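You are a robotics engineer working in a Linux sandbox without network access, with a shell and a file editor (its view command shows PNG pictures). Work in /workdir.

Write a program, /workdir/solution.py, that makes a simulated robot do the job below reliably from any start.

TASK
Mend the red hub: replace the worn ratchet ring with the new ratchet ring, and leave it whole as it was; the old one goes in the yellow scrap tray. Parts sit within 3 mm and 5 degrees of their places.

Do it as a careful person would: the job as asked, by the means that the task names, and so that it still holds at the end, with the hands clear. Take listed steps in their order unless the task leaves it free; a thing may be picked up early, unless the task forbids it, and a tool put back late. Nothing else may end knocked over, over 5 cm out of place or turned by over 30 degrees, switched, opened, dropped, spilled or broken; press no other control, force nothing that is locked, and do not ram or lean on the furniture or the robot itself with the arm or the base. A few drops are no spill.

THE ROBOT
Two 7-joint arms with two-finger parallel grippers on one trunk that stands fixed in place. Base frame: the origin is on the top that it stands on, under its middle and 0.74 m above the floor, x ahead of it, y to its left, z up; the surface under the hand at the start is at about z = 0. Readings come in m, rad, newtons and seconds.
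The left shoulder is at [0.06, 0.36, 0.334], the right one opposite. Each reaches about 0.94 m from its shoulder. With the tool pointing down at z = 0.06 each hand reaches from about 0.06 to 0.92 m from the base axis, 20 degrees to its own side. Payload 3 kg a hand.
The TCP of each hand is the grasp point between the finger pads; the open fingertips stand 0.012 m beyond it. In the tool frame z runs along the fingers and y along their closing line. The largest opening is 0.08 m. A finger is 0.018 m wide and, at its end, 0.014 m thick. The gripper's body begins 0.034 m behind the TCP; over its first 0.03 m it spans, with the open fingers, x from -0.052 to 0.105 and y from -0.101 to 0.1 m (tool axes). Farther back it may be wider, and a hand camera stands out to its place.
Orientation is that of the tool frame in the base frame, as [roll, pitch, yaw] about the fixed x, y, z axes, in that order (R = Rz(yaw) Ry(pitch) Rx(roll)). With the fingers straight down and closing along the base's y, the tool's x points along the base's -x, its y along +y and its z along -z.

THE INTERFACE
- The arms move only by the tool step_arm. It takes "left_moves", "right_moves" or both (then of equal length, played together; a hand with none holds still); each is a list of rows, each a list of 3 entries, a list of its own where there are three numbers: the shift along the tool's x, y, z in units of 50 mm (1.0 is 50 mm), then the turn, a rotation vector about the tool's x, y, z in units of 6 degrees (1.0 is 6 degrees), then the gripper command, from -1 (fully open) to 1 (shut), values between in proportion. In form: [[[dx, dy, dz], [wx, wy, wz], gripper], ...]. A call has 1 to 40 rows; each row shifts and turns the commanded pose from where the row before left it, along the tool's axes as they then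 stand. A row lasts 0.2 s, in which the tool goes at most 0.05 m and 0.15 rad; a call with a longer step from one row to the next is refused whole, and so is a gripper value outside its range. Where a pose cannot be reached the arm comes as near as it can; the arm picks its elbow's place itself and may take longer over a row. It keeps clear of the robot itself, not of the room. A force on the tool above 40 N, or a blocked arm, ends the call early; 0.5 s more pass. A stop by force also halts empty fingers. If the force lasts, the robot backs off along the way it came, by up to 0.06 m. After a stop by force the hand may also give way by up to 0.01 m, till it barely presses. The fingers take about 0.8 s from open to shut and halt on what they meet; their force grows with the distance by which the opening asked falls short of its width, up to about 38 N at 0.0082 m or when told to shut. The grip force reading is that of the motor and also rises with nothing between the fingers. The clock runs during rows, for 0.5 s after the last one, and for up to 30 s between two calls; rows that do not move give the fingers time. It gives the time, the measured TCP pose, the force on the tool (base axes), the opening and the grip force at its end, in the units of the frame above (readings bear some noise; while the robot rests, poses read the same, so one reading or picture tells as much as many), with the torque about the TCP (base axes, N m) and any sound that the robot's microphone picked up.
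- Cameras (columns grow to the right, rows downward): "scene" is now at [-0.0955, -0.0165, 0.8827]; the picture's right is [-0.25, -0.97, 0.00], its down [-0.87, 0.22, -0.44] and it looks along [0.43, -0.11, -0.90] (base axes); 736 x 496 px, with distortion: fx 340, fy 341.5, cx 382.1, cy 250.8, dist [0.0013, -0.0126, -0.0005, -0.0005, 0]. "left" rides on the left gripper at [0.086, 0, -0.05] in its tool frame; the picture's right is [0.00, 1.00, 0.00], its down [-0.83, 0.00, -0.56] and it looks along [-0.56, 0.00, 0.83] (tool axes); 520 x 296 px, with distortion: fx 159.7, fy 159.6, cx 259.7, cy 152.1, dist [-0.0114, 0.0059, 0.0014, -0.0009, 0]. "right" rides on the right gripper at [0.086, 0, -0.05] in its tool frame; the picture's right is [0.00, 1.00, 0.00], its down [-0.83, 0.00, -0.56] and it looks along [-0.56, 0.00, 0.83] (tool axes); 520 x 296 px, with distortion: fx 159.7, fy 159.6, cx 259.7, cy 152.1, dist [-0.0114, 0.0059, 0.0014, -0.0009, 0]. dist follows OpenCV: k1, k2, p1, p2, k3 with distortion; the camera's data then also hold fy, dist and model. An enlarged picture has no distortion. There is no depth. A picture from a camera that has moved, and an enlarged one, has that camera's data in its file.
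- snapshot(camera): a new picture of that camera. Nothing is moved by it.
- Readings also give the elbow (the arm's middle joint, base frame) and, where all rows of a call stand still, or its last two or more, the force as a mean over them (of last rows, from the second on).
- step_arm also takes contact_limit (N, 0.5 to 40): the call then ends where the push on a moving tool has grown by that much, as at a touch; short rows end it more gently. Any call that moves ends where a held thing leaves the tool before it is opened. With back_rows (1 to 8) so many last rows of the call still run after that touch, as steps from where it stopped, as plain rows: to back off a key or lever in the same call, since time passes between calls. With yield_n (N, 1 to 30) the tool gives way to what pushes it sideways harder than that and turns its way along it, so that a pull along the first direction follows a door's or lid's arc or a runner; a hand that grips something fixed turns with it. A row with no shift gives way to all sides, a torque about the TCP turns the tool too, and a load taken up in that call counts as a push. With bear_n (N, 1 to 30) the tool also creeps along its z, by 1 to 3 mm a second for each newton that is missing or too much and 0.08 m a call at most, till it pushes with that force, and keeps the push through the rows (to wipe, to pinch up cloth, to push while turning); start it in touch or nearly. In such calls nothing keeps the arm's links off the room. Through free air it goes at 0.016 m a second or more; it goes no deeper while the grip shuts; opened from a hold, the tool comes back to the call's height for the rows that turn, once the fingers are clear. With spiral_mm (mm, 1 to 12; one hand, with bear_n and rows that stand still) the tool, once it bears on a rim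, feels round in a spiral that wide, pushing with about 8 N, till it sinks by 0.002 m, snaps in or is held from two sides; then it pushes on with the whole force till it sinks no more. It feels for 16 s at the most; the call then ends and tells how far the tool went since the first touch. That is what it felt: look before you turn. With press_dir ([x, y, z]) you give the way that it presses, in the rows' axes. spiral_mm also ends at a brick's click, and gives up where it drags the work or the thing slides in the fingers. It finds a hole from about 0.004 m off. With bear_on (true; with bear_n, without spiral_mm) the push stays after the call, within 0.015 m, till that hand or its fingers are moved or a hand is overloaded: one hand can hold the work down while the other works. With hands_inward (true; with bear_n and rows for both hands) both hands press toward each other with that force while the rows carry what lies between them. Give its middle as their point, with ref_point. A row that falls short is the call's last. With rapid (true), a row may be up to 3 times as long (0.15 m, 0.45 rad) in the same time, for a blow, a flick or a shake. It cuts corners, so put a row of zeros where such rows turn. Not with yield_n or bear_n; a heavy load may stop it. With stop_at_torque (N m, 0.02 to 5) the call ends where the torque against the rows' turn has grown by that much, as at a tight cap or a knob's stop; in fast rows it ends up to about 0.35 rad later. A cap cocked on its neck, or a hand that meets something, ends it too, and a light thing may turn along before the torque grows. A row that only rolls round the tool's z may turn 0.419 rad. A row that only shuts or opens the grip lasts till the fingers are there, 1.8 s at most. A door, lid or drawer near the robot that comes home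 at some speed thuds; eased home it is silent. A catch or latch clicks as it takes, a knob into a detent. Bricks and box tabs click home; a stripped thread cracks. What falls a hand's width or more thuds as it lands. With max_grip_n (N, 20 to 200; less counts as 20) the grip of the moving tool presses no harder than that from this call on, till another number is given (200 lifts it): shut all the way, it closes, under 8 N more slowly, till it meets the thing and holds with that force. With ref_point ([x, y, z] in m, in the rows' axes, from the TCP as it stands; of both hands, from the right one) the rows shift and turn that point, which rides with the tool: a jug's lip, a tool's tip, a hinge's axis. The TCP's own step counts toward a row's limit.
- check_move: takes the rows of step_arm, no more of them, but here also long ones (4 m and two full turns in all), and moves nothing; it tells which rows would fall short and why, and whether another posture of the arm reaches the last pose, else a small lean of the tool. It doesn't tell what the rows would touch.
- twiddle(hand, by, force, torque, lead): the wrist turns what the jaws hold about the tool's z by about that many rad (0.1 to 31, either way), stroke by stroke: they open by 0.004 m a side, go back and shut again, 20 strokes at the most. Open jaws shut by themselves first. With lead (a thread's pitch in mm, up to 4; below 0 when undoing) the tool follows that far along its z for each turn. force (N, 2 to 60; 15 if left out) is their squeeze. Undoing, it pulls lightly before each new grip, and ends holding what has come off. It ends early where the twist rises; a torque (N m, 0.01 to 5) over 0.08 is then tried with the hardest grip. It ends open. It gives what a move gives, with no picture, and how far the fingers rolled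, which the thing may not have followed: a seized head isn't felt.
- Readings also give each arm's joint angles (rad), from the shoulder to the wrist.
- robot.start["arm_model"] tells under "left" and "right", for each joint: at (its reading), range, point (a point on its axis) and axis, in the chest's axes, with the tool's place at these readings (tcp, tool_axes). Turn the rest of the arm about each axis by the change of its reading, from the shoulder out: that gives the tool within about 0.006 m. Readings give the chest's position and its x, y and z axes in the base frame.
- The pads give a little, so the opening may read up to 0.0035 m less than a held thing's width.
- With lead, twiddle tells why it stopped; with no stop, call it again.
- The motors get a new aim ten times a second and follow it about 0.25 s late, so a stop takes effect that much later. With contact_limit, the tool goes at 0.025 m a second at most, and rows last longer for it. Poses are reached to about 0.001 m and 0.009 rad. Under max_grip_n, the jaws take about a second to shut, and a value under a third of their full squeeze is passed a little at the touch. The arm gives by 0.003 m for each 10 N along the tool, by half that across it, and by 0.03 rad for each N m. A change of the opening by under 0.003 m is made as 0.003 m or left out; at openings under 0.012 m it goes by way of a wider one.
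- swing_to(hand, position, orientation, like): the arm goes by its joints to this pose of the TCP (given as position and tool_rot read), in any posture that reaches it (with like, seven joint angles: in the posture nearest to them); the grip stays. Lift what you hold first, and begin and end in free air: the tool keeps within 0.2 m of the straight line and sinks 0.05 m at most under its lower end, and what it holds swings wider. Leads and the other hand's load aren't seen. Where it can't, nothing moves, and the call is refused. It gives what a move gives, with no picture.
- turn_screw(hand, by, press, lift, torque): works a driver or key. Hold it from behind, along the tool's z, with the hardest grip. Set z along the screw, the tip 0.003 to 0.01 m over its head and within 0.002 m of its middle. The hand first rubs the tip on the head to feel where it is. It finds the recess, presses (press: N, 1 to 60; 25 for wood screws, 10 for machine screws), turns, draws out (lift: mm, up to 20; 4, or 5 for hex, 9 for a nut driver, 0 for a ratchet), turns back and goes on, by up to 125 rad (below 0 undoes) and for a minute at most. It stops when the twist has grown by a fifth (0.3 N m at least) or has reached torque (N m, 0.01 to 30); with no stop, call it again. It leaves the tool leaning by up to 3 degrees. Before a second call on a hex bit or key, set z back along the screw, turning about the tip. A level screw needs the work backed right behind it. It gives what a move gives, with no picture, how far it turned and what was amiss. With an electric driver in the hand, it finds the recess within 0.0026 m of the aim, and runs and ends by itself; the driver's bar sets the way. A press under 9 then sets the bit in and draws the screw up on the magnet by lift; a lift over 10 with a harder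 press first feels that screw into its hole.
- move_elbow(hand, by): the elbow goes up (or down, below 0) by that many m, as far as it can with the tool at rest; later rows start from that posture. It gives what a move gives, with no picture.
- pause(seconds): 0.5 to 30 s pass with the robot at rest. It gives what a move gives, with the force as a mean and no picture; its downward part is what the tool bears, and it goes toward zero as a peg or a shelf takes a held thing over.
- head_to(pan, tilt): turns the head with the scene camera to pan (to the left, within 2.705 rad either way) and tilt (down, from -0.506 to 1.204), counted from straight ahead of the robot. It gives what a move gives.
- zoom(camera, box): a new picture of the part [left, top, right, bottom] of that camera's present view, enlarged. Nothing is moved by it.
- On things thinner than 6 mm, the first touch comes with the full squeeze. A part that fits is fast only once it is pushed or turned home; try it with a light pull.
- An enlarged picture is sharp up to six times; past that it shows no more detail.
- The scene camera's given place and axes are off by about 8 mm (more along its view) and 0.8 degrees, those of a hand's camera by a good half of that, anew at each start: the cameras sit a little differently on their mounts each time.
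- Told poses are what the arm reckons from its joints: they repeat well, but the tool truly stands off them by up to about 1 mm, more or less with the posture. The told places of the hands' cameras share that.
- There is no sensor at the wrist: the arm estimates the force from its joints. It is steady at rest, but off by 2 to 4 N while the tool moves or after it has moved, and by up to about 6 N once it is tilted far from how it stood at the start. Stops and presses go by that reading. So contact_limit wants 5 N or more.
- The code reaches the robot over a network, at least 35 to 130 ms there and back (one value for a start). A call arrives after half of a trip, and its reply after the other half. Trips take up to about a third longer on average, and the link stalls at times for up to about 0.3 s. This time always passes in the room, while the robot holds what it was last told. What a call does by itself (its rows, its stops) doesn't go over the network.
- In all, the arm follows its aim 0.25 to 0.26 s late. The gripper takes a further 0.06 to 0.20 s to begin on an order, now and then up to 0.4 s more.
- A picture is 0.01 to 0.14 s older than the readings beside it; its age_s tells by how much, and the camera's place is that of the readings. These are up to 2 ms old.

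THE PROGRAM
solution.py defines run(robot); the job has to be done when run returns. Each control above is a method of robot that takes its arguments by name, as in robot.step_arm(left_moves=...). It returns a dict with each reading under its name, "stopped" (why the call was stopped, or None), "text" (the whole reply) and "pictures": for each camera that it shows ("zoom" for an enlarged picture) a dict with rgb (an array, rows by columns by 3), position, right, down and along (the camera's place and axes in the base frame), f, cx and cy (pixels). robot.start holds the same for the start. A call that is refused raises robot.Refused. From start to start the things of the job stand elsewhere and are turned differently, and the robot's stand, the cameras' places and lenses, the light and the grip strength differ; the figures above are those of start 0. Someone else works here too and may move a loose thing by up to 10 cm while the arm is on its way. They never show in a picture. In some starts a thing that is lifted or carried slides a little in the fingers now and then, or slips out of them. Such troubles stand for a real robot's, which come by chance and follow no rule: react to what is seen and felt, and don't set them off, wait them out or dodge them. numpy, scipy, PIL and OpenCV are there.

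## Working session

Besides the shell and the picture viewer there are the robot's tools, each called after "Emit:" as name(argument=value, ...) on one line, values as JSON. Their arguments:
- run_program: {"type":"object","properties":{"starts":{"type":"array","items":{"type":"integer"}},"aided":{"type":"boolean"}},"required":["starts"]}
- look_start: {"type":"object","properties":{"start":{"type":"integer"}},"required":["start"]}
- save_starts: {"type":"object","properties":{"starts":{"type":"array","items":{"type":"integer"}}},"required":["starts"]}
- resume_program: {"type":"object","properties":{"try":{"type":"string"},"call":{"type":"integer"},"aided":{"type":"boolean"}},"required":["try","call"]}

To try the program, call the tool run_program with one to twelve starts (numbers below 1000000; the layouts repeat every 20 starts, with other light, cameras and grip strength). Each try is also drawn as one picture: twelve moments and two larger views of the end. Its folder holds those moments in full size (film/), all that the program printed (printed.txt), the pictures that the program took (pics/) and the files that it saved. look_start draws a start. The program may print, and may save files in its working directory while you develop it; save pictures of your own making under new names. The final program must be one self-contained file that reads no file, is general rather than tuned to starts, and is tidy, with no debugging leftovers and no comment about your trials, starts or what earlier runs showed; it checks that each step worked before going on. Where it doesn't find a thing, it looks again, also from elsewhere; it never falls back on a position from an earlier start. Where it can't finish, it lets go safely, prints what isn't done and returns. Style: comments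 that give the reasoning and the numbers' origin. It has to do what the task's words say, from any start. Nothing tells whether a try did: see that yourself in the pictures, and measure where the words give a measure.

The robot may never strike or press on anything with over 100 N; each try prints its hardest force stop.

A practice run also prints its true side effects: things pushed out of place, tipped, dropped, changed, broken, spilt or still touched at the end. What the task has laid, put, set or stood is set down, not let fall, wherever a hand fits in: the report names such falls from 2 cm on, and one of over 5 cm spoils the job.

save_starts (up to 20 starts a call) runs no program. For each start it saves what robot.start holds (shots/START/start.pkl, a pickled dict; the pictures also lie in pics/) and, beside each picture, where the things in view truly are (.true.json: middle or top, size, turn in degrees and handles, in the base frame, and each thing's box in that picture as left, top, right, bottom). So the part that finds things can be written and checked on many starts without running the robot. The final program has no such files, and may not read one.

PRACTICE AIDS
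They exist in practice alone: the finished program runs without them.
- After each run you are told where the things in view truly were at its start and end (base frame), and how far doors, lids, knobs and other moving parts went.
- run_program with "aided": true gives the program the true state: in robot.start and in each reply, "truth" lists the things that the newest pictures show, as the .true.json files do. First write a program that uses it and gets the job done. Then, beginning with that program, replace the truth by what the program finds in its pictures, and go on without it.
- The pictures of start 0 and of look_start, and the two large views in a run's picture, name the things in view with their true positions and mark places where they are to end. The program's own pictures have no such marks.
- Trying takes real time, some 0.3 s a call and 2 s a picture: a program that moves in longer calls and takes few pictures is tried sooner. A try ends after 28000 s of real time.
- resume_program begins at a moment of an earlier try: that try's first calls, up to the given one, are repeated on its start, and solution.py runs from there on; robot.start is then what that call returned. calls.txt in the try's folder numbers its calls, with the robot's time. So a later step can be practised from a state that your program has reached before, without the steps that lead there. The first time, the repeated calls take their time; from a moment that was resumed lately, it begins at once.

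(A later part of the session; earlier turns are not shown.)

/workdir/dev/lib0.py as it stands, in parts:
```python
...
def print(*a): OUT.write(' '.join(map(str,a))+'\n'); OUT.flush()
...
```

View /workdir/m.png

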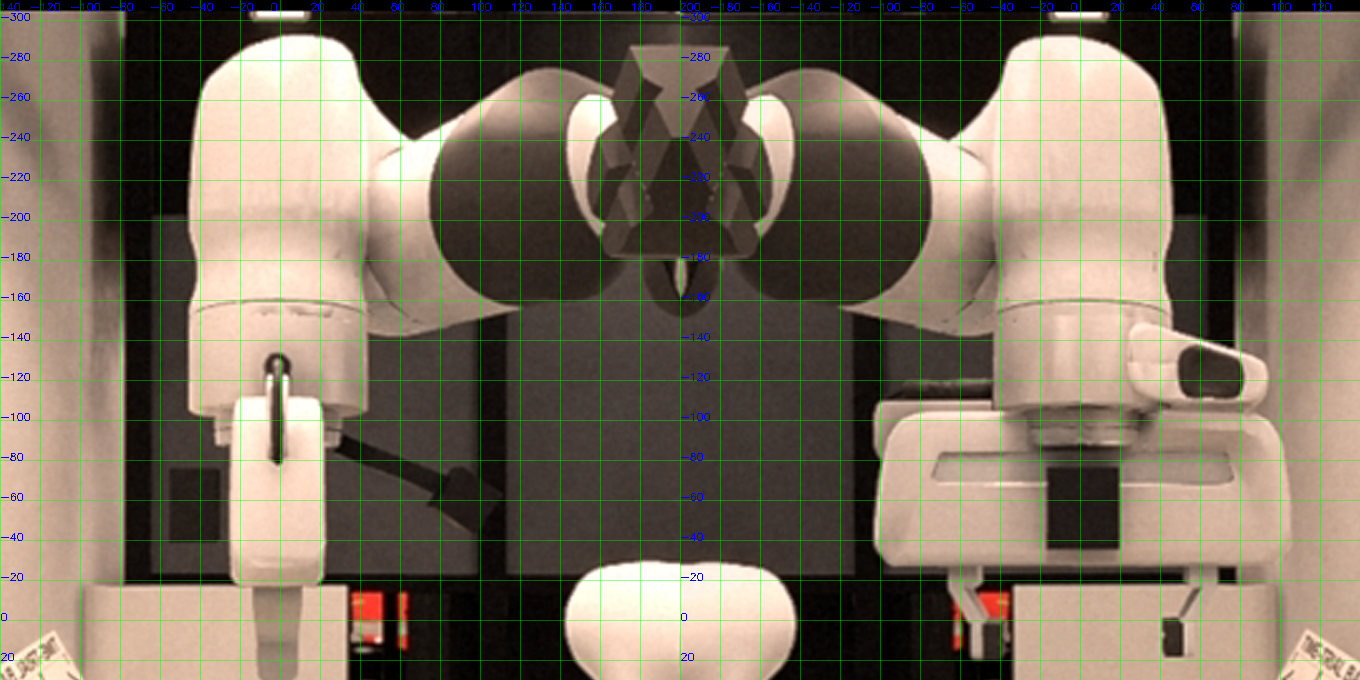

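```bash
cd /workdir && ls && cat dev/lib0.py && cat dev/kin.py && ls runs
```

```text
dev
m.png
m0.png
m1.png
m2.png
m3.png
m4.png
pics
runs
shots
solution.py
start0
t.py
import numpy as np, cv2, pickle
OUT=open('out.txt','w')
def print(*a): OUT.write(' '.join(map(str,a))+'\n'); OUT.flush()
from scipy.spatial.transform import Rotation as Rot
np.set_printoptions(precision=4,suppress=True,linewidth=160)
def down(yaw=0.0,tilt=0.0):
    return Rot.from_euler('z',yaw).as_matrix()@np.diag([-1.,1,-1])@Rot.from_euler('y',tilt).as_matrix()
class Lost(Exception): pass
class Arm:
    def __init__(s,robot,side,shared):
        s.r=robot;s.side=side;s.sh=shared;s.g=1-2*min(s.get('opening'),.08)/.08
        if s.get('grip_force')>10:s.g=1
        s.cp,s.cR=s.p,s.R
    def get(s,k): return s.sh['last'][s.side+'_'+k]
    @property
    def p(s): return np.array(s.get('position'))
    @property
    def R(s): return Rot.from_euler('xyz',s.get('tool_rot')).as_matrix()
    def rows(s,p,R=None,step=.04,turn=.14,g=None):
        p0,R0=s.cp,s.cR
        if R is None:R=R0
        if g is not None:s.g=g
        w=Rot.from_matrix(R0.T@R).as_rotvec(); d=np.array(p)-p0
        n=int(max(1,np.ceil(np.linalg.norm(d)/step),np.ceil(np.linalg.norm(w)/turn)))
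        out=[]
        for i in range(n):
            Ri=R0@Rot.from_rotvec(w*i/n).as_matrix()
            out.append([(Ri.T@d/n/.05).tolist(),(w/n/np.radians(6)).tolist(),float(s.g)])
        return out
    def call(s,rows,tag='',**k):
        r=s.r.step_arm(**{s.side+'_moves':rows},**k); s.sh['last']=r
        for d,w,g in rows:
            s.cp=s.cp+s.cR@np.array(d)*.05; s.cR=s.cR@Rot.from_rotvec(np.array(w)*np.radians(6)).as_matrix()
        e=(s.p-s.cp)*1000; er=Rot.from_matrix(s.R@s.cR.T).as_rotvec()*1000
        print(f"{tag} t{r['time']} {s.side[0]} {s.p} e{e.round(1)} r{er.round(0)} F{s.get('force')} op {s.get('opening')} {s.get('grip_force')}",(r['stopped'] or '')[:110])
        extra=[l for l in r['text'].split('\n') if not l.startswith(('time','left','right','chest','head','stopped','stops'))]
        if extra:print('    >>',extra)
        if r['stopped'] or 'bear_n' in k: s.cp,s.cR=s.p,s.R
        elif tag not in('pull','press','grip'):
            w=1 if np.abs(e).max()>1.5 else .5
            s.cp=s.cp+w*e/1000; s.cR=Rot.from_rotvec(er/1000*.5).as_matrix()@s.cR
        if r['stopped'] and 'left the tool' in r['stopped']: raise Lost(tag)
        return r
    def still(s,n): return [[[0,0,0],[0,0,0],float(s.g)]]*n
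    def go(s,p,R=None,step=.04,turn=.14,g=None,tag='go',hold=0,**k):
        rows=s.rows(p,R,step,turn,g)+s.still(hold)
        while len(rows)>40:
            s.call(rows[:40],tag,**k); rows=rows[40:]
        return s.call(rows,tag,**k)
    def grip(s,w,tag='grip',**k):
        s.g=float(np.clip(1-2*w/.08,-1,1))
        return s.call([[[0,0,0],[0,0,0],s.g]],tag,**k)
def project(pic,P):
    d=np.asarray(P)-pic['position']; z=d@pic['along']
    return np.stack([pic['cx']+pic['f']*(d@pic['right'])/z,pic['cy']+pic.get('fy',pic['f'])*(d@pic['down'])/z],-1)
def campic(a):
    R=a.R; c=a.sh['cam'][a.side]
    return dict(c,position=a.p+R@[.086,0,-.05],right=R@[0,1,0],down=R@[-.827,0,-.5623],along=R@[-.5623,0,.827])
LOG=[]
def zoom_at(a,P,mag=4,tag=''):
    u=project(campic(a),P); w,h=520/mag,296/mag
    l=np.clip(u[0]-w/2,0,520-w);t=np.clip(u[1]-h/2,0,296-h)
    r=a.r.zoom(camera=a.side,box=[float(l),float(t),float(l+w),float(t+h)])
    LOG.append(dict(tag=tag,pic=r['pictures']['zoom'],side=a.side,p=a.p,R=a.R,opening=a.get('opening'),truth=truth(r),keys=list(r.keys())))
    return r['pictures']['zoom']
def setup(robot):
    sh={'last':robot.start,'cam':{k:dict(f=159.7,cx=259.7,cy=152.1) for k in('left','right')}}
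    for k in sh['cam']:
        if k in robot.start.get('pictures',{}): sh['cam'][k]={q:robot.start['pictures'][k][q] for q in('f','cx','cy')}
    return Arm(robot,'left',sh),Arm(robot,'right',sh)
def truth(r):
    return {t['name']:t for t in r.get('truth',[])}
def tr(robot,names=('axle end cap','black freehub body','ratchet spring','worn ratchet ring','new ratchet ring'),cam='left'):
    T=truth(robot.snapshot(camera=cam))
    for n in names:
        if n in T: print('   T',n,T[n]['centre'],T[n]['yaw'],T[n]['tilt'],T[n]['foot_top_z'])
    return T
class Kin:
    def __init__(s,m,chest):
        s.at=np.array(m['at']);s.lim=np.array(m['range']);s.pt=np.array(m['point'])+chest
        s.ax=np.array(m['axis']);s.ax/=np.linalg.norm(s.ax,axis=1)[:,None]
        s.tcp=np.array(m['tcp'])+chest; s.R0=Rot.from_matrix(np.array(m['tool_axes']).T).as_matrix()
    def fk(s,q):
        turns=Rot.from_rotvec(s.ax*(q-s.at)[:,None]).as_matrix()
        R=np.eye(3);t=np.zeros(3);P=[];A=[]
        for i in range(7):
            P.append(R@s.pt[i]+t);A.append(R@s.ax[i]); R=R@turns[i]; t=P[-1]-R@s.pt[i]
        return R@s.tcp+t,R@s.R0,np.array(P),np.array(A)
    def ik(s,p,R,q):
        q=np.array(q,float)
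        for it in range(80):
            p1,R1,P,A=s.fk(q)
            e=np.r_[p-p1,.3*Rot.from_matrix(R@R1.T).as_rotvec()]
            J=np.vstack([np.cross(A,p1-P).T,.3*A.T])
            Ji=J.T@np.linalg.inv(J@J.T+1e-4*np.eye(6))
            want=np.zeros(7);want[2]=-q[2]
            d=Ji@e+(np.eye(7)-Ji@J)@want*.7*(it<60)
            q+=d*min(1,.4/np.abs(d).max())
            q[6]=(q[6]-s.lim[6].mean()+np.pi)%(2*np.pi)-np.pi+s.lim[6].mean()
            if np.abs(d).max()<1e-3:break
        return q,np.linalg.norm(e)
def swing(a,p,R,q0=None):
    q0=a.get('joint angles') if q0 is None else q0
    q,e=a.k.ik(np.array(p),R,q0)
    t0=a.sh['last']['time']
    try: r=a.r.swing_to(hand=a.side,position=list(map(float,p)),orientation=Rot.from_matrix(R).as_euler('xyz').tolist(),like=q.tolist())
    except a.r.Refused as ex: print('refused',ex,q); return
    a.sh['last']=r; a.cp,a.cR=np.array(p),R
    print('swing',a.side,round(r['time']-t0,1),'e',((a.p-p)*1000).round(1),(Rot.from_matrix(a.R@R.T).as_rotvec()*1000).round(),'want',q.round(2),'got',np.round(a.get('joint angles'),2),r['stopped'],[l for l in r['text'].split('\n') if ': [' not in l and not l.startswith(('time','left_','right_'))])
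002_start0
003_start0
004_start0
005_start0
006_start0
007_start1
007_start10
007_start11
007_start17
007_start2
007_start3
007_start5
007_start8
008_start10
009_start10
```

View /workdir/start0/pics/000_scene.png

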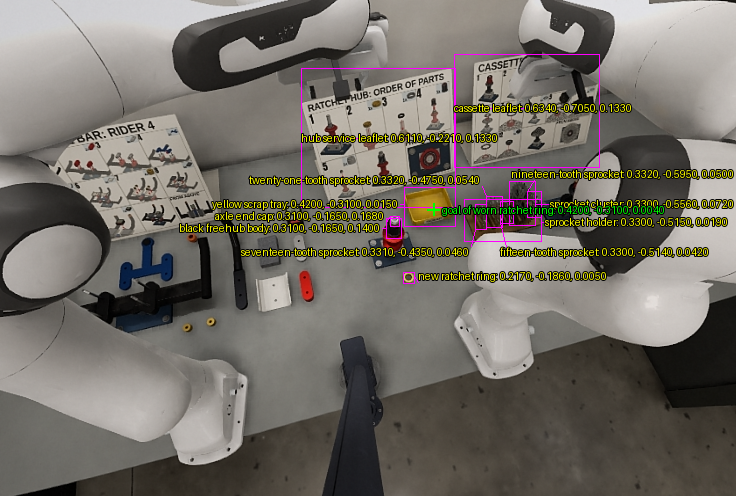

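```bash
cd /workdir && cat dev/e5.py 2>/dev/null | head -80; ls dev; cat dev/mont.py; python3 -c "
import pickle
L=pickle.load(open('runs/007_start10/log.pkl','rb'))
for i,e in enumerate(L): print(i,e['tag'],e['side'],e['p'].round(3),e['pic']['rgb'].shape,round(e['pic']['f']),e['opening'])
print(L[0]['pic'].keys())
print(L[3]['truth'])
"
```

```text
N=dict(cap='axle end cap',body='black freehub body',spring='ratchet spring',worn='worn ratchet ring',new='new ratchet ring')
def run(robot):
    try: job(robot)
    except Lost as e:
        print('EVENT lost'); print(robot.pause(seconds=3)['text'][-200:]); T=tr(robot,cam='scene')
        a=A[0]; a.go(a.p*[1,1,0]+[0,0,.25])
        t=T.get(N[A[1]])
        if t:
            c=np.array(t['centre']); print('EVENT lies',A[1],t)
            a.go([c[0],c[1],.25]); zoom_at(a,c,5,'lost '+A[1])
    finally: pickle.dump(LOG,open('log.pkl','wb'))
A=[None,None]
def job(robot):
    L,Rr=setup(robot)
    T=truth(robot.start); hub=np.array(T['axle end cap']['centre']); x,y=hub[:2]
    ring=np.array(T['new ratchet ring']['centre']); tray=hub*[1,1,0]+[.11,-.145,0]
    a,b=(L,Rr) if y<-.06 else (Rr,L); A[0]=a
    b.go([.3,.62*(1 if b is L else -1),.42])
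    Y=down(0)
    a.go([x,y,.36],Y)
    for w in(.08,.03):
        a.grip(w); zoom_at(a,a.p,2.2,'fingers')
    a.grip(.08)
    for yaw,tilt,off in((0,0,[0,0,.22]),(-1.2,0,[0,0,.22]),(1.2,0,[0,0,.22]),(0,.4,[0.0,0,.26])):
        a.go(np.array([x,y,0])+off,down(yaw,tilt),hold=2)
        zoom_at(a,[x,y,.11],2.2,'cal')
    a.go([x,y,.22],Y,g=0)
    spots=[]
    for ang,r in((180,.13),(140,.15),(105,.14),(215,.13),(70,.15),(160,.2)):
        p=hub[:2]+r*np.array([np.cos(np.radians(ang)),np.sin(np.radians(ang))])
        if np.linalg.norm(p-ring[:2])>.06 and np.linalg.norm(p-[.06,-.36])>.25 and p[0]>.12: spots.append(p)
    def radial(p):
        al=np.arctan2(p[1]-y,p[0]-x)%(2*np.pi)
        if al<.5: al=.7
        return down(al-np.pi)
    def inhand(name,tag):
        zoom_at(a,a.p-[0,0,.008],3.5,'held '+name); t=LOG[-1]['truth'].get(N[name])
        if t: print('EVENT hand',name,tag,((a.R.T@(t['centre']-a.p))*1000).round(0),'tilt',t['tilt'],'op',a.get('opening'))
    def off(z,name,w):
        A[1]=name
        a.go([x,y,z+.02],Y,g=1-2*(w+.016)/.08); a.go([x,y,z],Y,step=.005)
        a.grip(0)
        a.go(a.cp+[0,0,.012],step=.002,hold=1,tag='pull'); a.go([x,y,.22],Y,step=.02)
        inhand(name,'off')
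    def put(z,spot,name,w,R):
        a.go([*spot[:2],.22],R)
        a.go([*spot[:2],z+.02],R); inhand(name,'down'); a.go([*spot[:2],z-.004],R,step=.002,contact_limit=5)
        a.grip(w+.016)
        a.go([*spot[:2],.22],R); a.go([x,y,.22],Y); zoom_at(a,[x,y,.14],3,'hub after off '+name)
    def on(spot,z,zh,name,w):
        A[1]=name
        for i in range(3):
            R=radial(spot)
            a.go([*spot[:2],.22],R,g=1-2*(w+.02)/.08)
            a.go([*spot[:2],z+.05],R); zoom_at(a,[*spot[:2],.01],3,'table '+name)
            t=LOG[-1]['truth'].get(N[name]) or truth(robot.snapshot(camera='scene')).get(N[name])
            if t is None or np.linalg.norm(t['centre'][:2]-spot[:2])<.004: break
            print('EVENT moved',name,spot,t); spot=np.array(t['centre']); a.go(a.cp*[1,1,0]+[0,0,.22])
        if t: spot=np.array(t['centre'])
        a.go([*spot[:2],z],R,step=.01); a.grip(0); inhand(name,'grip')
        a.go([*spot[:2],.22],R); a.go([x,y,.22],Y)
        inhand(name,'on')
        a.go([x,y,zh],Y,step=.002,contact_limit=6,tag='insert')
        if name=='cap':
            for i in range(4): a.go(a.cp-[0,0,.0025],Y,step=.001,hold=2,tag='press')
            a.go(a.cp+[0,0,.007],Y,tag='press')
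        a.grip(w+.016); a.go([x,y,.22],Y); zoom_at(a,[x,y,.14],3,'hub after on '+name)
    off(.174,'cap',.022);put(.014,spots[0],'cap',.022,radial(spots[0]))
    off(.150,'body',.036);put(.030,spots[1],'body',.036,radial(spots[1]))
    off(.1425,'spring',.026);put(.0135,spots[2],'spring',.026,radial(spots[2]))
    off(.1375,'worn',.03)
    t=truth(robot.snapshot(camera='scene')).get('yellow scrap tray')
    if t and np.linalg.norm(t['centre'][:2]-tray[:2])>.003: print('EVENT tray moved',tray,t); tray=np.array(t['centre'])
    if y>-.25: put(.0215,tray+[-.01,.02,0],'worn',.03,down(.3))
    else: put(.0175,spots[3],'worn',.03,radial(spots[3]))
    on(ring,.0165,.137,'new',.03)
    on(spots[2],.0135,.142,'spring',.026)
    on(spots[1],.03,.149,'body',.036)
    on(spots[0],.016,.174,'cap',.022)
    tr(robot,cam=a.side); print('EVENT done')
e1.py
e2.py
e3.py
e4.py
e5.py
e6.py
e7.py
kin.py
lib0.py
mont.py
import sys,cv2,numpy as np,glob,os
# mont.py out cols width files...
out=sys.argv[1];cols=int(sys.argv[2]);W=int(sys.argv[3]);fs=sys.argv[4:]
ims=[]
for f in fs:
    i=cv2.imread(f);i=cv2.resize(i,(W,int(i.shape[0]*W/i.shape[1])),interpolation=cv2.INTER_AREA if i.shape[1]>W else cv2.INTER_CUBIC)
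    p=f.split('/'); cv2.putText(i,(p[-3][:14]+' ' if len(p)>2 else '')+p[-1][:-4],(3,12),0,.4,(0,255,0),1);ims.append(i)
H=max(i.shape[0] for i in ims)
ims=[np.pad(i,((0,H-i.shape[0]),(0,0),(0,0))) for i in ims]
while len(ims)%cols: ims.append(np.zeros_like(ims[0]))
cv2.imwrite(out,np.vstack([np.hstack(ims[k:k+cols]) for k in range(0,len(ims),cols)]))
0 fingers left [ 0.31  -0.115  0.36 ] (295, 520, 3) 350 0.0799
1 fingers left [ 0.31  -0.115  0.36 ] (295, 520, 3) 350 0.0297
2 cal left [ 0.31  -0.115  0.22 ] (295, 520, 3) 348 0.0799
3 cal left [ 0.31  -0.115  0.219] (295, 520, 3) 348 0.0799
4 cal left [ 0.31  -0.115  0.22 ] (295, 520, 3) 348 0.0799
5 cal left [ 0.31  -0.115  0.261] (295, 520, 3) 348 0.0799
6 held cap left [ 0.31  -0.115  0.219] (295, 520, 3) 556 0.0211
7 held cap left [ 0.18  -0.115  0.034] (295, 520, 3) 556 0.0211
8 hub after off cap left [ 0.31  -0.115  0.22 ] (295, 520, 3) 476 0.038
9 held body left [ 0.311 -0.116  0.22 ] (295, 520, 3) 556 0.0347
10 held body left [0.274 0.02  0.05 ] (295, 520, 3) 555 0.0347
11 hub after off body left [ 0.31  -0.115  0.22 ] (295, 520, 3) 476 0.0518
12 held spring left [ 0.31  -0.115  0.22 ] (295, 520, 3) 555 0.0244
13 held spring left [0.361 0.026 0.033] (295, 520, 3) 555 0.0244
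14 hub after off spring left [ 0.31  -0.114  0.219] (295, 520, 3) 476 0.0422
15 held worn left [ 0.31  -0.115  0.22 ] (295, 520, 3) 556 0.0287
16 held worn left [ 0.41  -0.24   0.043] (295, 520, 3) 556 0.0287
17 hub after off worn left [ 0.311 -0.114  0.22 ] (295, 520, 3) 475 0.0455
18 table new left [ 0.188 -0.042  0.067] (295, 520, 3) 476 0.0495
19 held new left [ 0.189 -0.042  0.017] (295, 520, 3) 556 0.0287
20 held new left [ 0.31  -0.116  0.22 ] (295, 520, 3) 556 0.0287
21 hub after on new left [ 0.31  -0.115  0.22 ] (295, 520, 3) 476 0.0455
22 table spring left [0.362 0.026 0.063] (295, 520, 3) 476 0.0455
23 held spring left [0.362 0.026 0.014] (295, 520, 3) 556 0.0244
24 held spring left [ 0.31  -0.115  0.22 ] (295, 520, 3) 556 0.0244
25 hub after on spring left [ 0.309 -0.116  0.219] (295, 520, 3) 476 0.0422
26 table body left [0.274 0.02  0.079] (295, 520, 3) 476 0.0564
27 held body left [0.274 0.019 0.03 ] (295, 520, 3) 556 0.0347
28 held body left [ 0.31  -0.115  0.22 ] (295, 520, 3) 555 0.0347
29 hub after on body left [ 0.31  -0.115  0.22 ] (295, 520, 3) 475 0.0518
30 table cap left [ 0.288 -0.114  0.218] (295, 520, 3) 470 0.0419
31 held cap left [ 0.287 -0.114  0.215] (295, 520, 3) 555 0.0
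32 held cap left [ 0.309 -0.115  0.22 ] (295, 520, 3) 555 0.0
33 hub after on cap left [ 0.312 -0.114  0.222] (295, 520, 3) 475 0.038
dict_keys(['position', 'right', 'down', 'along', 'f', 'cx', 'cy', 'age_s', 'rgb'])
{'new ratchet ring': {'name': 'new ratchet ring', 'centre': [0.189, -0.042, 0.005], 'size': [0.03, 0.03, 0.009], 'yaw': 88.0, 'tilt': 0, 'foot_top_z': [0.0, 0.009]}, 'black freehub body': {'name': 'black freehub body', 'centre': [0.31, -0.115, 0.14], 'size': [0.04, 0.04, 0.04], 'yaw': -90.0, 'tilt': 0, 'foot_top_z': [0.12, 0.16]}, 'axle end cap': {'name': 'axle end cap', 'centre': [0.31, -0.115, 0.168], 'size': [0.022, 0.022, 0.016], 'yaw': -90.0, 'tilt': 0, 'foot_top_z': [0.16, 0.176]}, 'scrap': {'name': 'scrap', 'top': [0.42, -0.26, 0.004], 'size': [0.124, 0.094], 'yaw': -90.0}, 'yellow scrap tray': {'name': 'yellow scrap tray', 'centre': [0.42, -0.26, 0.015], 'size': [0.13, 0.1, 0.03], 'yaw': -90.0, 'tilt': 0, 'foot_top_z': [0.0, 0.03]}, 'seventeen-tooth sprocket': {'name': 'seventeen-tooth sprocket', 'centre': [0.331, -0.385, 0.046], 'size': [0.072, 0.07, 0.002], 'yaw': 180.0, 'tilt': 90, 'foot_top_z': [0.009, 0.083]}, 'tall red riser': {'name': 'tall red riser', 'centre': [0.26, 0.14, 0.01], 'size': [0.028, 0.084, 0.02], 'yaw': -90.0, 'tilt': 0, 'foot_top_z': [0.0, 0.02]}, 'short silver riser': {'name': 'short silver riser', 'centre': [0.38, 0.14, 0.005], 'size': [0.028, 0.084, 0.01], 'yaw': -90.0, 'tilt': 0, 'foot_top_z': [0.0, 0.01]}, 'hub service leaflet': {'name': 'hub service leaflet', 'centre': [0.633, -0.121, 0.133], 'size': [0.42, 0.193, 0.265], 'yaw': -90.0, 'tilt': 0, 'foot_top_z': [0.0, 0.265]}, 'twenty-one-tooth sprocket': {'name': 'twenty-one-tooth sprocket', 'centre': [0.332, -0.425, 0.054], 'size': [0.088, 0.086, 0.002], 'yaw': 180.0, 'tilt':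 90, 'foot_top_z': [0.008, 0.1]}, 'sprocket cluster': {'name': 'sprocket cluster', 'centre': [0.33, -0.506, 0.072], 'size': [0.124, 0.122, 0.01], 'yaw': 90.0, 'tilt': 91, 'foot_top_z': [0.01, 0.134]}, 'bike computer': {'name': 'bike computer', 'centre': [0.49, 0.14, 0.009], 'size': [0.046, 0.068, 0.018], 'yaw': -90.0, 'tilt': 0, 'foot_top_z': [0.0, 0.018]}, 'nineteen-tooth sprocket': {'name': 'nineteen-tooth sprocket', 'centre': [0.332, -0.545, 0.05], 'size': [0.08, 0.078, 0.002], 'yaw': 180.0, 'tilt': 90, 'foot_top_z': [0.008, 0.091]}, 'fifteen-tooth sprocket': {'name': 'fifteen-tooth sprocket', 'centre': [0.33, -0.465, 0.042], 'size': [0.063, 0.063, 0.004], 'yaw': -90.0, 'tilt': 89, 'foot_top_z': [0.01, 0.074]}, 'white arm cup': {'name': 'white arm cup', 'centre': [0.265, 0.227, 0.01], 'size': [0.084, 0.09, 0.02], 'yaw': -90.0, 'tilt': 0, 'foot_top_z': [0.0, 0.02]}, 'grey arm pad': {'name': 'grey arm pad', 'centre': [0.39, 0.227, 0.011], 'size': [0.054, 0.088, 0.021], 'yaw': -90.0, 'tilt': 0, 'foot_top_z': [0.0, 0.021]}}
```

```bash
cd /workdir && python3 -c "
import json,glob
for s in range(20):
    d=json.load(open(glob.glob(f'shots/{s}/*scene*.true.json')[0])) if glob.glob(f'shots/{s}/*scene*.true.json') else None
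    if d is None:
        print(glob.glob(f'shots/{s}/*')); break
    T={t['name']:t for t in (d if isinstance(d,list) else d['things'])}
    print(s,[ (n[:8],T[n]['centre']) for n in ('axle end cap','new ratchet ring','yellow scrap tray','hub service leaflet') if n in T])
"
```

```text
['shots/0/start.pkl', 'shots/0/pics']
```

```bash
cd /workdir && cat > dev/view.py <<'EOF'
import sys,pickle,cv2,numpy as np
def montage(ims,cols,W=None,labels=None):
    out=[]
    for k,i in enumerate(ims):
        if W: i=cv2.resize(i,(W,int(round(i.shape[0]*W/i.shape[1]))),interpolation=cv2.INTER_AREA if i.shape[1]>W else cv2.INTER_CUBIC)
        i=np.ascontiguousarray(i)
        if labels: cv2.putText(i,str(labels[k]),(3,12),0,.42,(0,255,0),1)
        out.append(i)
    H=max(i.shape[0] for i in out);Wm=max(i.shape[1] for i in out)
    out=[np.pad(i,((0,H-i.shape[0]),(0,Wm-i.shape[1]),(0,0))) for i in out]
    while len(out)%cols: out.append(np.zeros_like(out[0]))
    return np.vstack([np.hstack(out[k:k+cols]) for k in range(0,len(out),cols)])
def save(name,rgb): cv2.imwrite(name,np.ascontiguousarray(rgb[...,::-1]))
if __name__=='__main__':
    L=pickle.load(open(sys.argv[1]+'/log.pkl','rb'))
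    idx=[int(x) for x in sys.argv[4:]]
    save('m.png',montage([L[i]['pic']['rgb'] for i in idx],int(sys.argv[2]),int(sys.argv[3]),[f"{i} {L[i]['tag']}" for i in idx]))
EOF
python3 dev/view.py runs/007_start10 3 520 0 1 2 5 6 8 9 11 12 14 15 17 18 22 26; ls shots/0/pics
```

```text
000_left.json
000_left.png
000_left.true.json
000_right.json
000_right.png
000_right.true.json
000_scene.json
000_scene.png
000_scene.true.json
```

View /workdir/m.png

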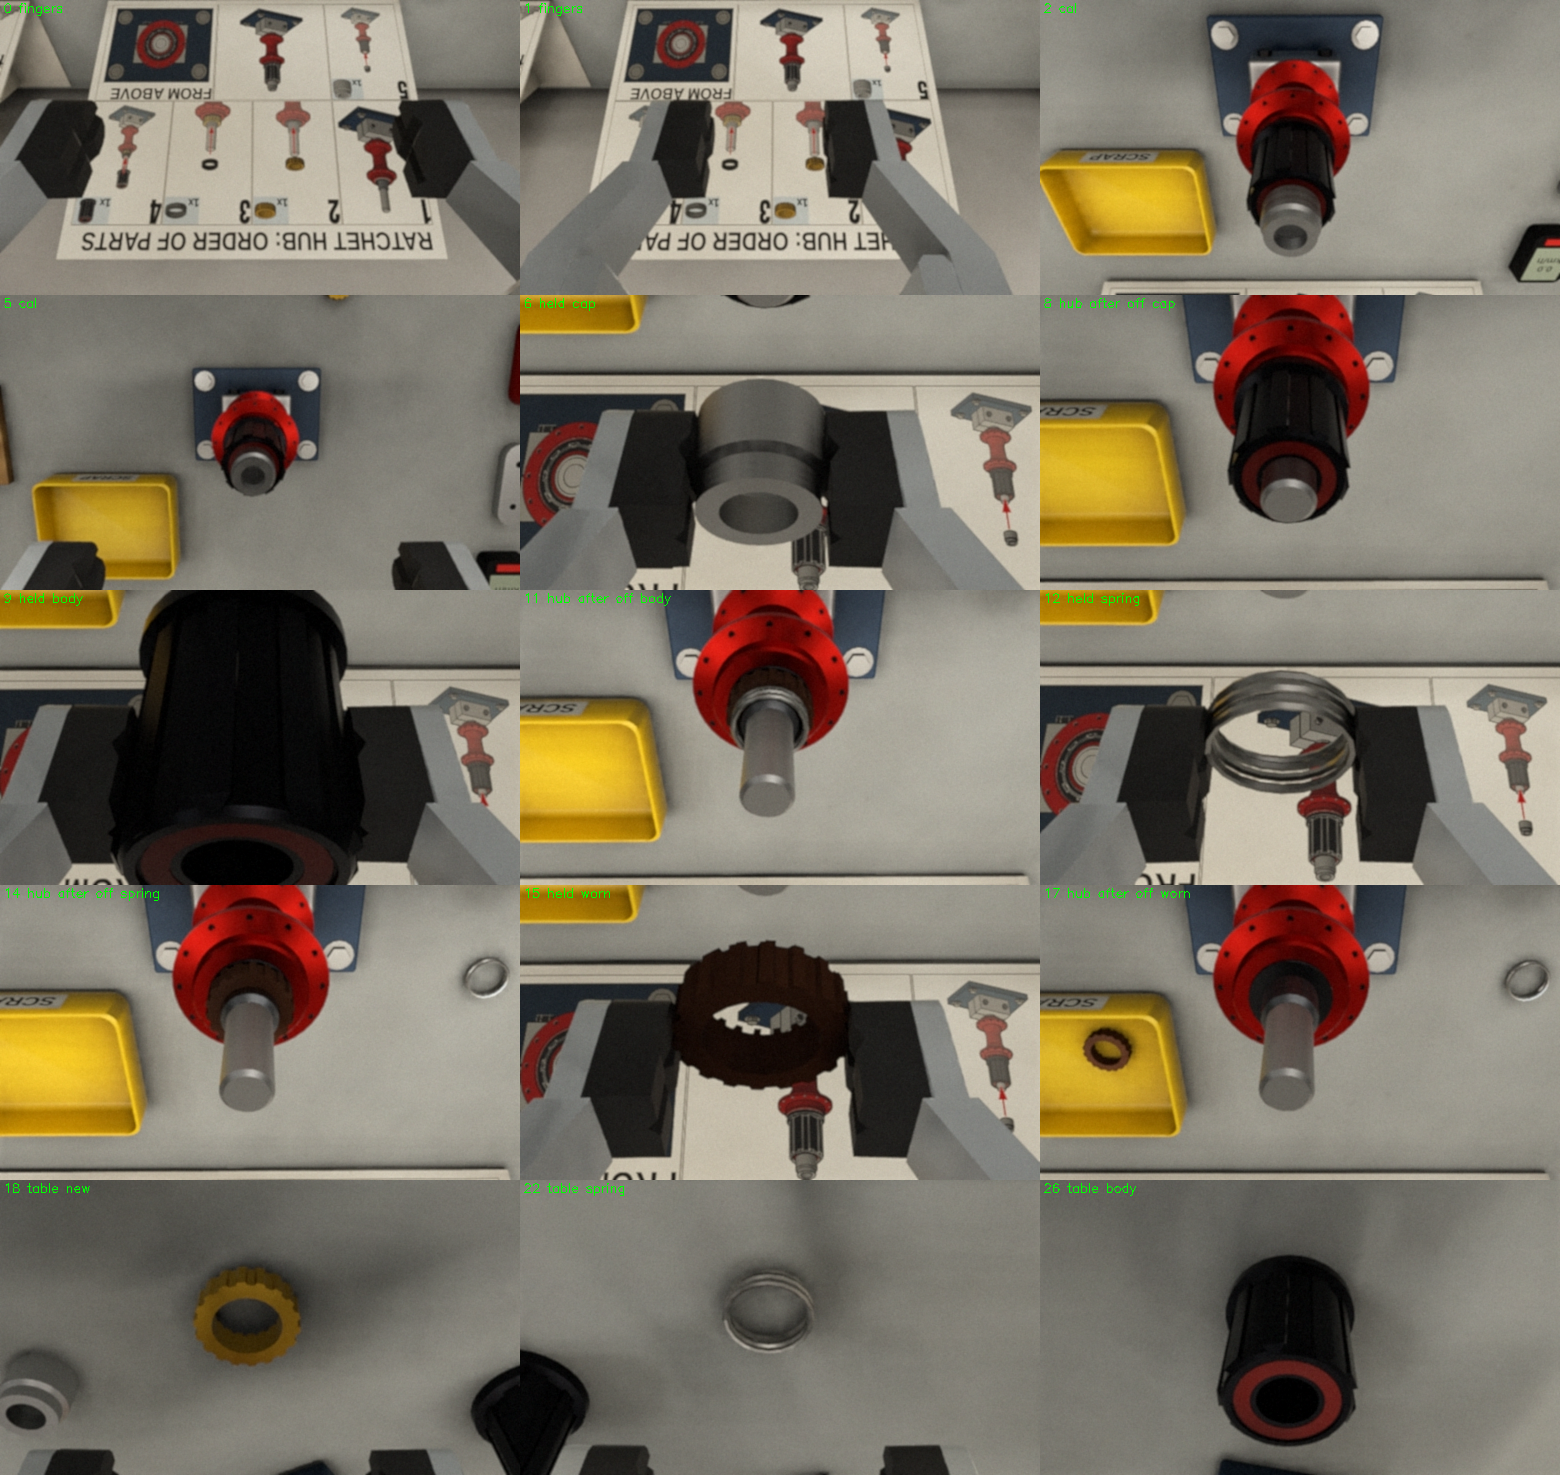

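```bash
cd /workdir && grep -h EVENT runs/007_start2/out.txt | cut -c1-250; echo; grep -h EVENT runs/007_start*/out.txt | grep hand | awk '{print $3,$4,$5,$6,$7,$8,$9,$10,$11,$12}' | sort | uniq -c | sort -k2,2 -k1,1nr | awk '$1<3' | head -40; grep -A12 "^insert" runs/007_start1/out.txt | tail -14 | cut -c1-170; python3 - <<'EOF'
import pickle,sys,cv2
sys.path.insert(0,'dev')
from view import *
L=pickle.load(open('runs/007_start1/log.pkl','rb'))
L2=pickle.load(open('runs/007_start3/log.pkl','rb'))
g=lambda i:(255*(i/255.)**.5).astype('uint8')
ims=[g(L[0]['pic']['rgb'][80:220,0:200]),g(L[1]['pic']['rgb'][80:220,60:260]),g(L[6]['pic']['rgb'][50:290,30:373]),g(L2[9]['pic']['rgb'][50:290,0:343])]
save('m.png',montage(ims,2,700))
EOF
```

```text
EVENT hand cap off [0. 0. 6.] tilt 0 op 0.0212
EVENT hand cap down [0. 0. 6.] tilt 0 op 0.0212
EVENT hand body off [ 0.  1. 18.] tilt 0 op 0.0342
EVENT lost
EVENT lies body {'name': 'black freehub body', 'centre': [0.193, 0.133, 0.02], 'size': [0.04, 0.04, 0.04], 'yaw': -141.0, 'tilt': 0, 'foot_top_z': [0.0, 0.04]}

      1 body down [ 0. -0. 10.] tilt 0 op 0.0347
      1 body down [ 0. -0. 10.] tilt 0 op 0.0348
      1 body down [ 0. 0. 11.] tilt 0 op 0.0347
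      1 body down [-0. 0. 10.] tilt 0 op 0.0347 
      1 body down [-140. 18. -89.] tilt 0 op 0.0 
      1 body grip [ 0. -0. 10.] tilt 0 op 0.0347
      1 body grip [ 0. -1. -2.] tilt 1 op 0.0347
      1 body grip [ 1. 1. 10.] tilt 0 op 0.0347
      1 body grip [ 4. -1. 71.] tilt 0 op 0.0
      1 body off [ 0. 1. 18.] tilt 0 op 0.0342
      1 body off [-0. -0. 10.] tilt 0 op 0.0347 
      1 body off [-0. -0. 9.] tilt 0 op 0.0347 
      1 body off [-0. 1. 11.] tilt 0 op 0.0347 
      1 body off [-1. -0. 11.] tilt 0 op 0.0347 
      1 body off [-1. -0. 11.] tilt 0 op 0.0348 
      1 body off [-1. 0. 11.] tilt 0 op 0.0347 
      1 body off [-133. -10. 81.] tilt 0 op 0.0 
      1 body on [ 1. 0. -3.] tilt 1 op 0.0347
      1 body on [ 1. 0. 10.] tilt 0 op 0.0347
      1 body on [0. 0. 9.] tilt 0 op 0.0347 
      1 body on [131. 103. 200.] tilt 0 op 0.0 
      1 cap down [ 0. -0. 6.] tilt 0 op 0.0211
      1 cap down [ 0. -1. 5.] tilt 0 op 0.0211
      1 cap down [ 2. -0. 5.] tilt 0 op 0.0211
      1 cap down [-0. 0. 6.] tilt 0 op 0.0211 
      1 cap down [-0. 0. 6.] tilt 0 op 0.0213 
      1 cap down [0. 0. 5.] tilt 0 op 0.0211 
      1 cap down [0. 0. 6.] tilt 0 op 0.0212 
      1 cap down [1. 0. 5.] tilt 0 op 0.0212 
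      1 cap grip [ 54. -0. 211.] tilt 0 op 0.0
      1 cap grip [-0. 0. 8.] tilt 0 op 0.0211 
      1 cap grip [0. 1. 8.] tilt 0 op 0.0213 
      1 cap grip [109. 2. 206.] tilt 0 op 0.0 
      1 cap off [ 0. -0. 6.] tilt 0 op 0.0211
      1 cap off [ 0. -0. 6.] tilt 0 op 0.0212
      1 cap off [ 1. -1. 6.] tilt 0 op 0.0211
      1 cap off [-0. 0. 5.] tilt 0 op 0.0211 
      1 cap off [-0. 0. 6.] tilt 0 op 0.0211 
      1 cap off [-0. 1. 6.] tilt 0 op 0.0213 
      1 cap off [0. 0. 6.] tilt 0 op 0.0212 
insert t190.7 l [ 0.1572 -0.1284  0.2205] e[-57.   48.   25.8] r[  -3.   -1. -471.] F[-1.0, -0.8, -0.5] op 0.0211 34.1 
insert t197.7 l [ 0.1572 -0.1284  0.2205] e[-35.5  48.3  20.6] r[  -2.   -1. -370.] F[-0.9, -0.8, -0.5] op 0.0211 33.8 
press t198.4 l [ 0.1572 -0.1284  0.2205] e[0.  0.  2.5] r[  -4.   -1. -606.] F[-0.9, -0.8, -0.5] op 0.0211 33.8 
press t200.0 l [ 0.1573 -0.1285  0.2182] e[ 0.1 -0.1  2.7] r[  -4.   -1. -606.] F[-1.2, 0.3, 0.3] op 0.0211 33.9 
press t201.6 l [ 0.1572 -0.1285  0.2151] e[ 0.  -0.1  2.1] r[  -4.   -1. -606.] F[-0.1, -0.3, -1.3] op 0.0211 33.9 
press t203.2 l [ 0.1572 -0.1283  0.213 ] e[0.  0.1 2.5] r[  -4.   -1. -606.] F[-0.1, -1.5, -0.2] op 0.0211 33.4 
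press t203.9 l [ 0.1572 -0.1283  0.2201] e[0.  0.1 2.6] r[  -4.   -1. -606.] F[-2.1, -2.0, -2.0] op 0.0211 33.9 
grip t204.9 l [ 0.1572 -0.1283  0.22  ] e[0.  0.1 2.5] r[  -4.   -1. -598.] F[-1.7, -2.3, -0.6] op 0.038 0.0 
    >> ['heard: thud']
go t205.6 l [ 0.1572 -0.1283  0.22  ] e[-102.8   86.7    0. ] r[  -4.   -1. -598.] F[-1.7, -2.4, -0.6] op 0.038 0.1 
   T axle end cap [0.072, -0.244, 0.008] -122.0 0 [0.0, 0.016]
   T black freehub body [0.26, -0.215, 0.138] 59.0 0 [0.118, 0.158]
   T ratchet spring [0.36, -0.34, 0.017] -73.0 0 [0.013, 0.02]
   T worn ratchet ring [0.36, -0.34, 0.009] -73.0 0 [0.004, 0.013]
```

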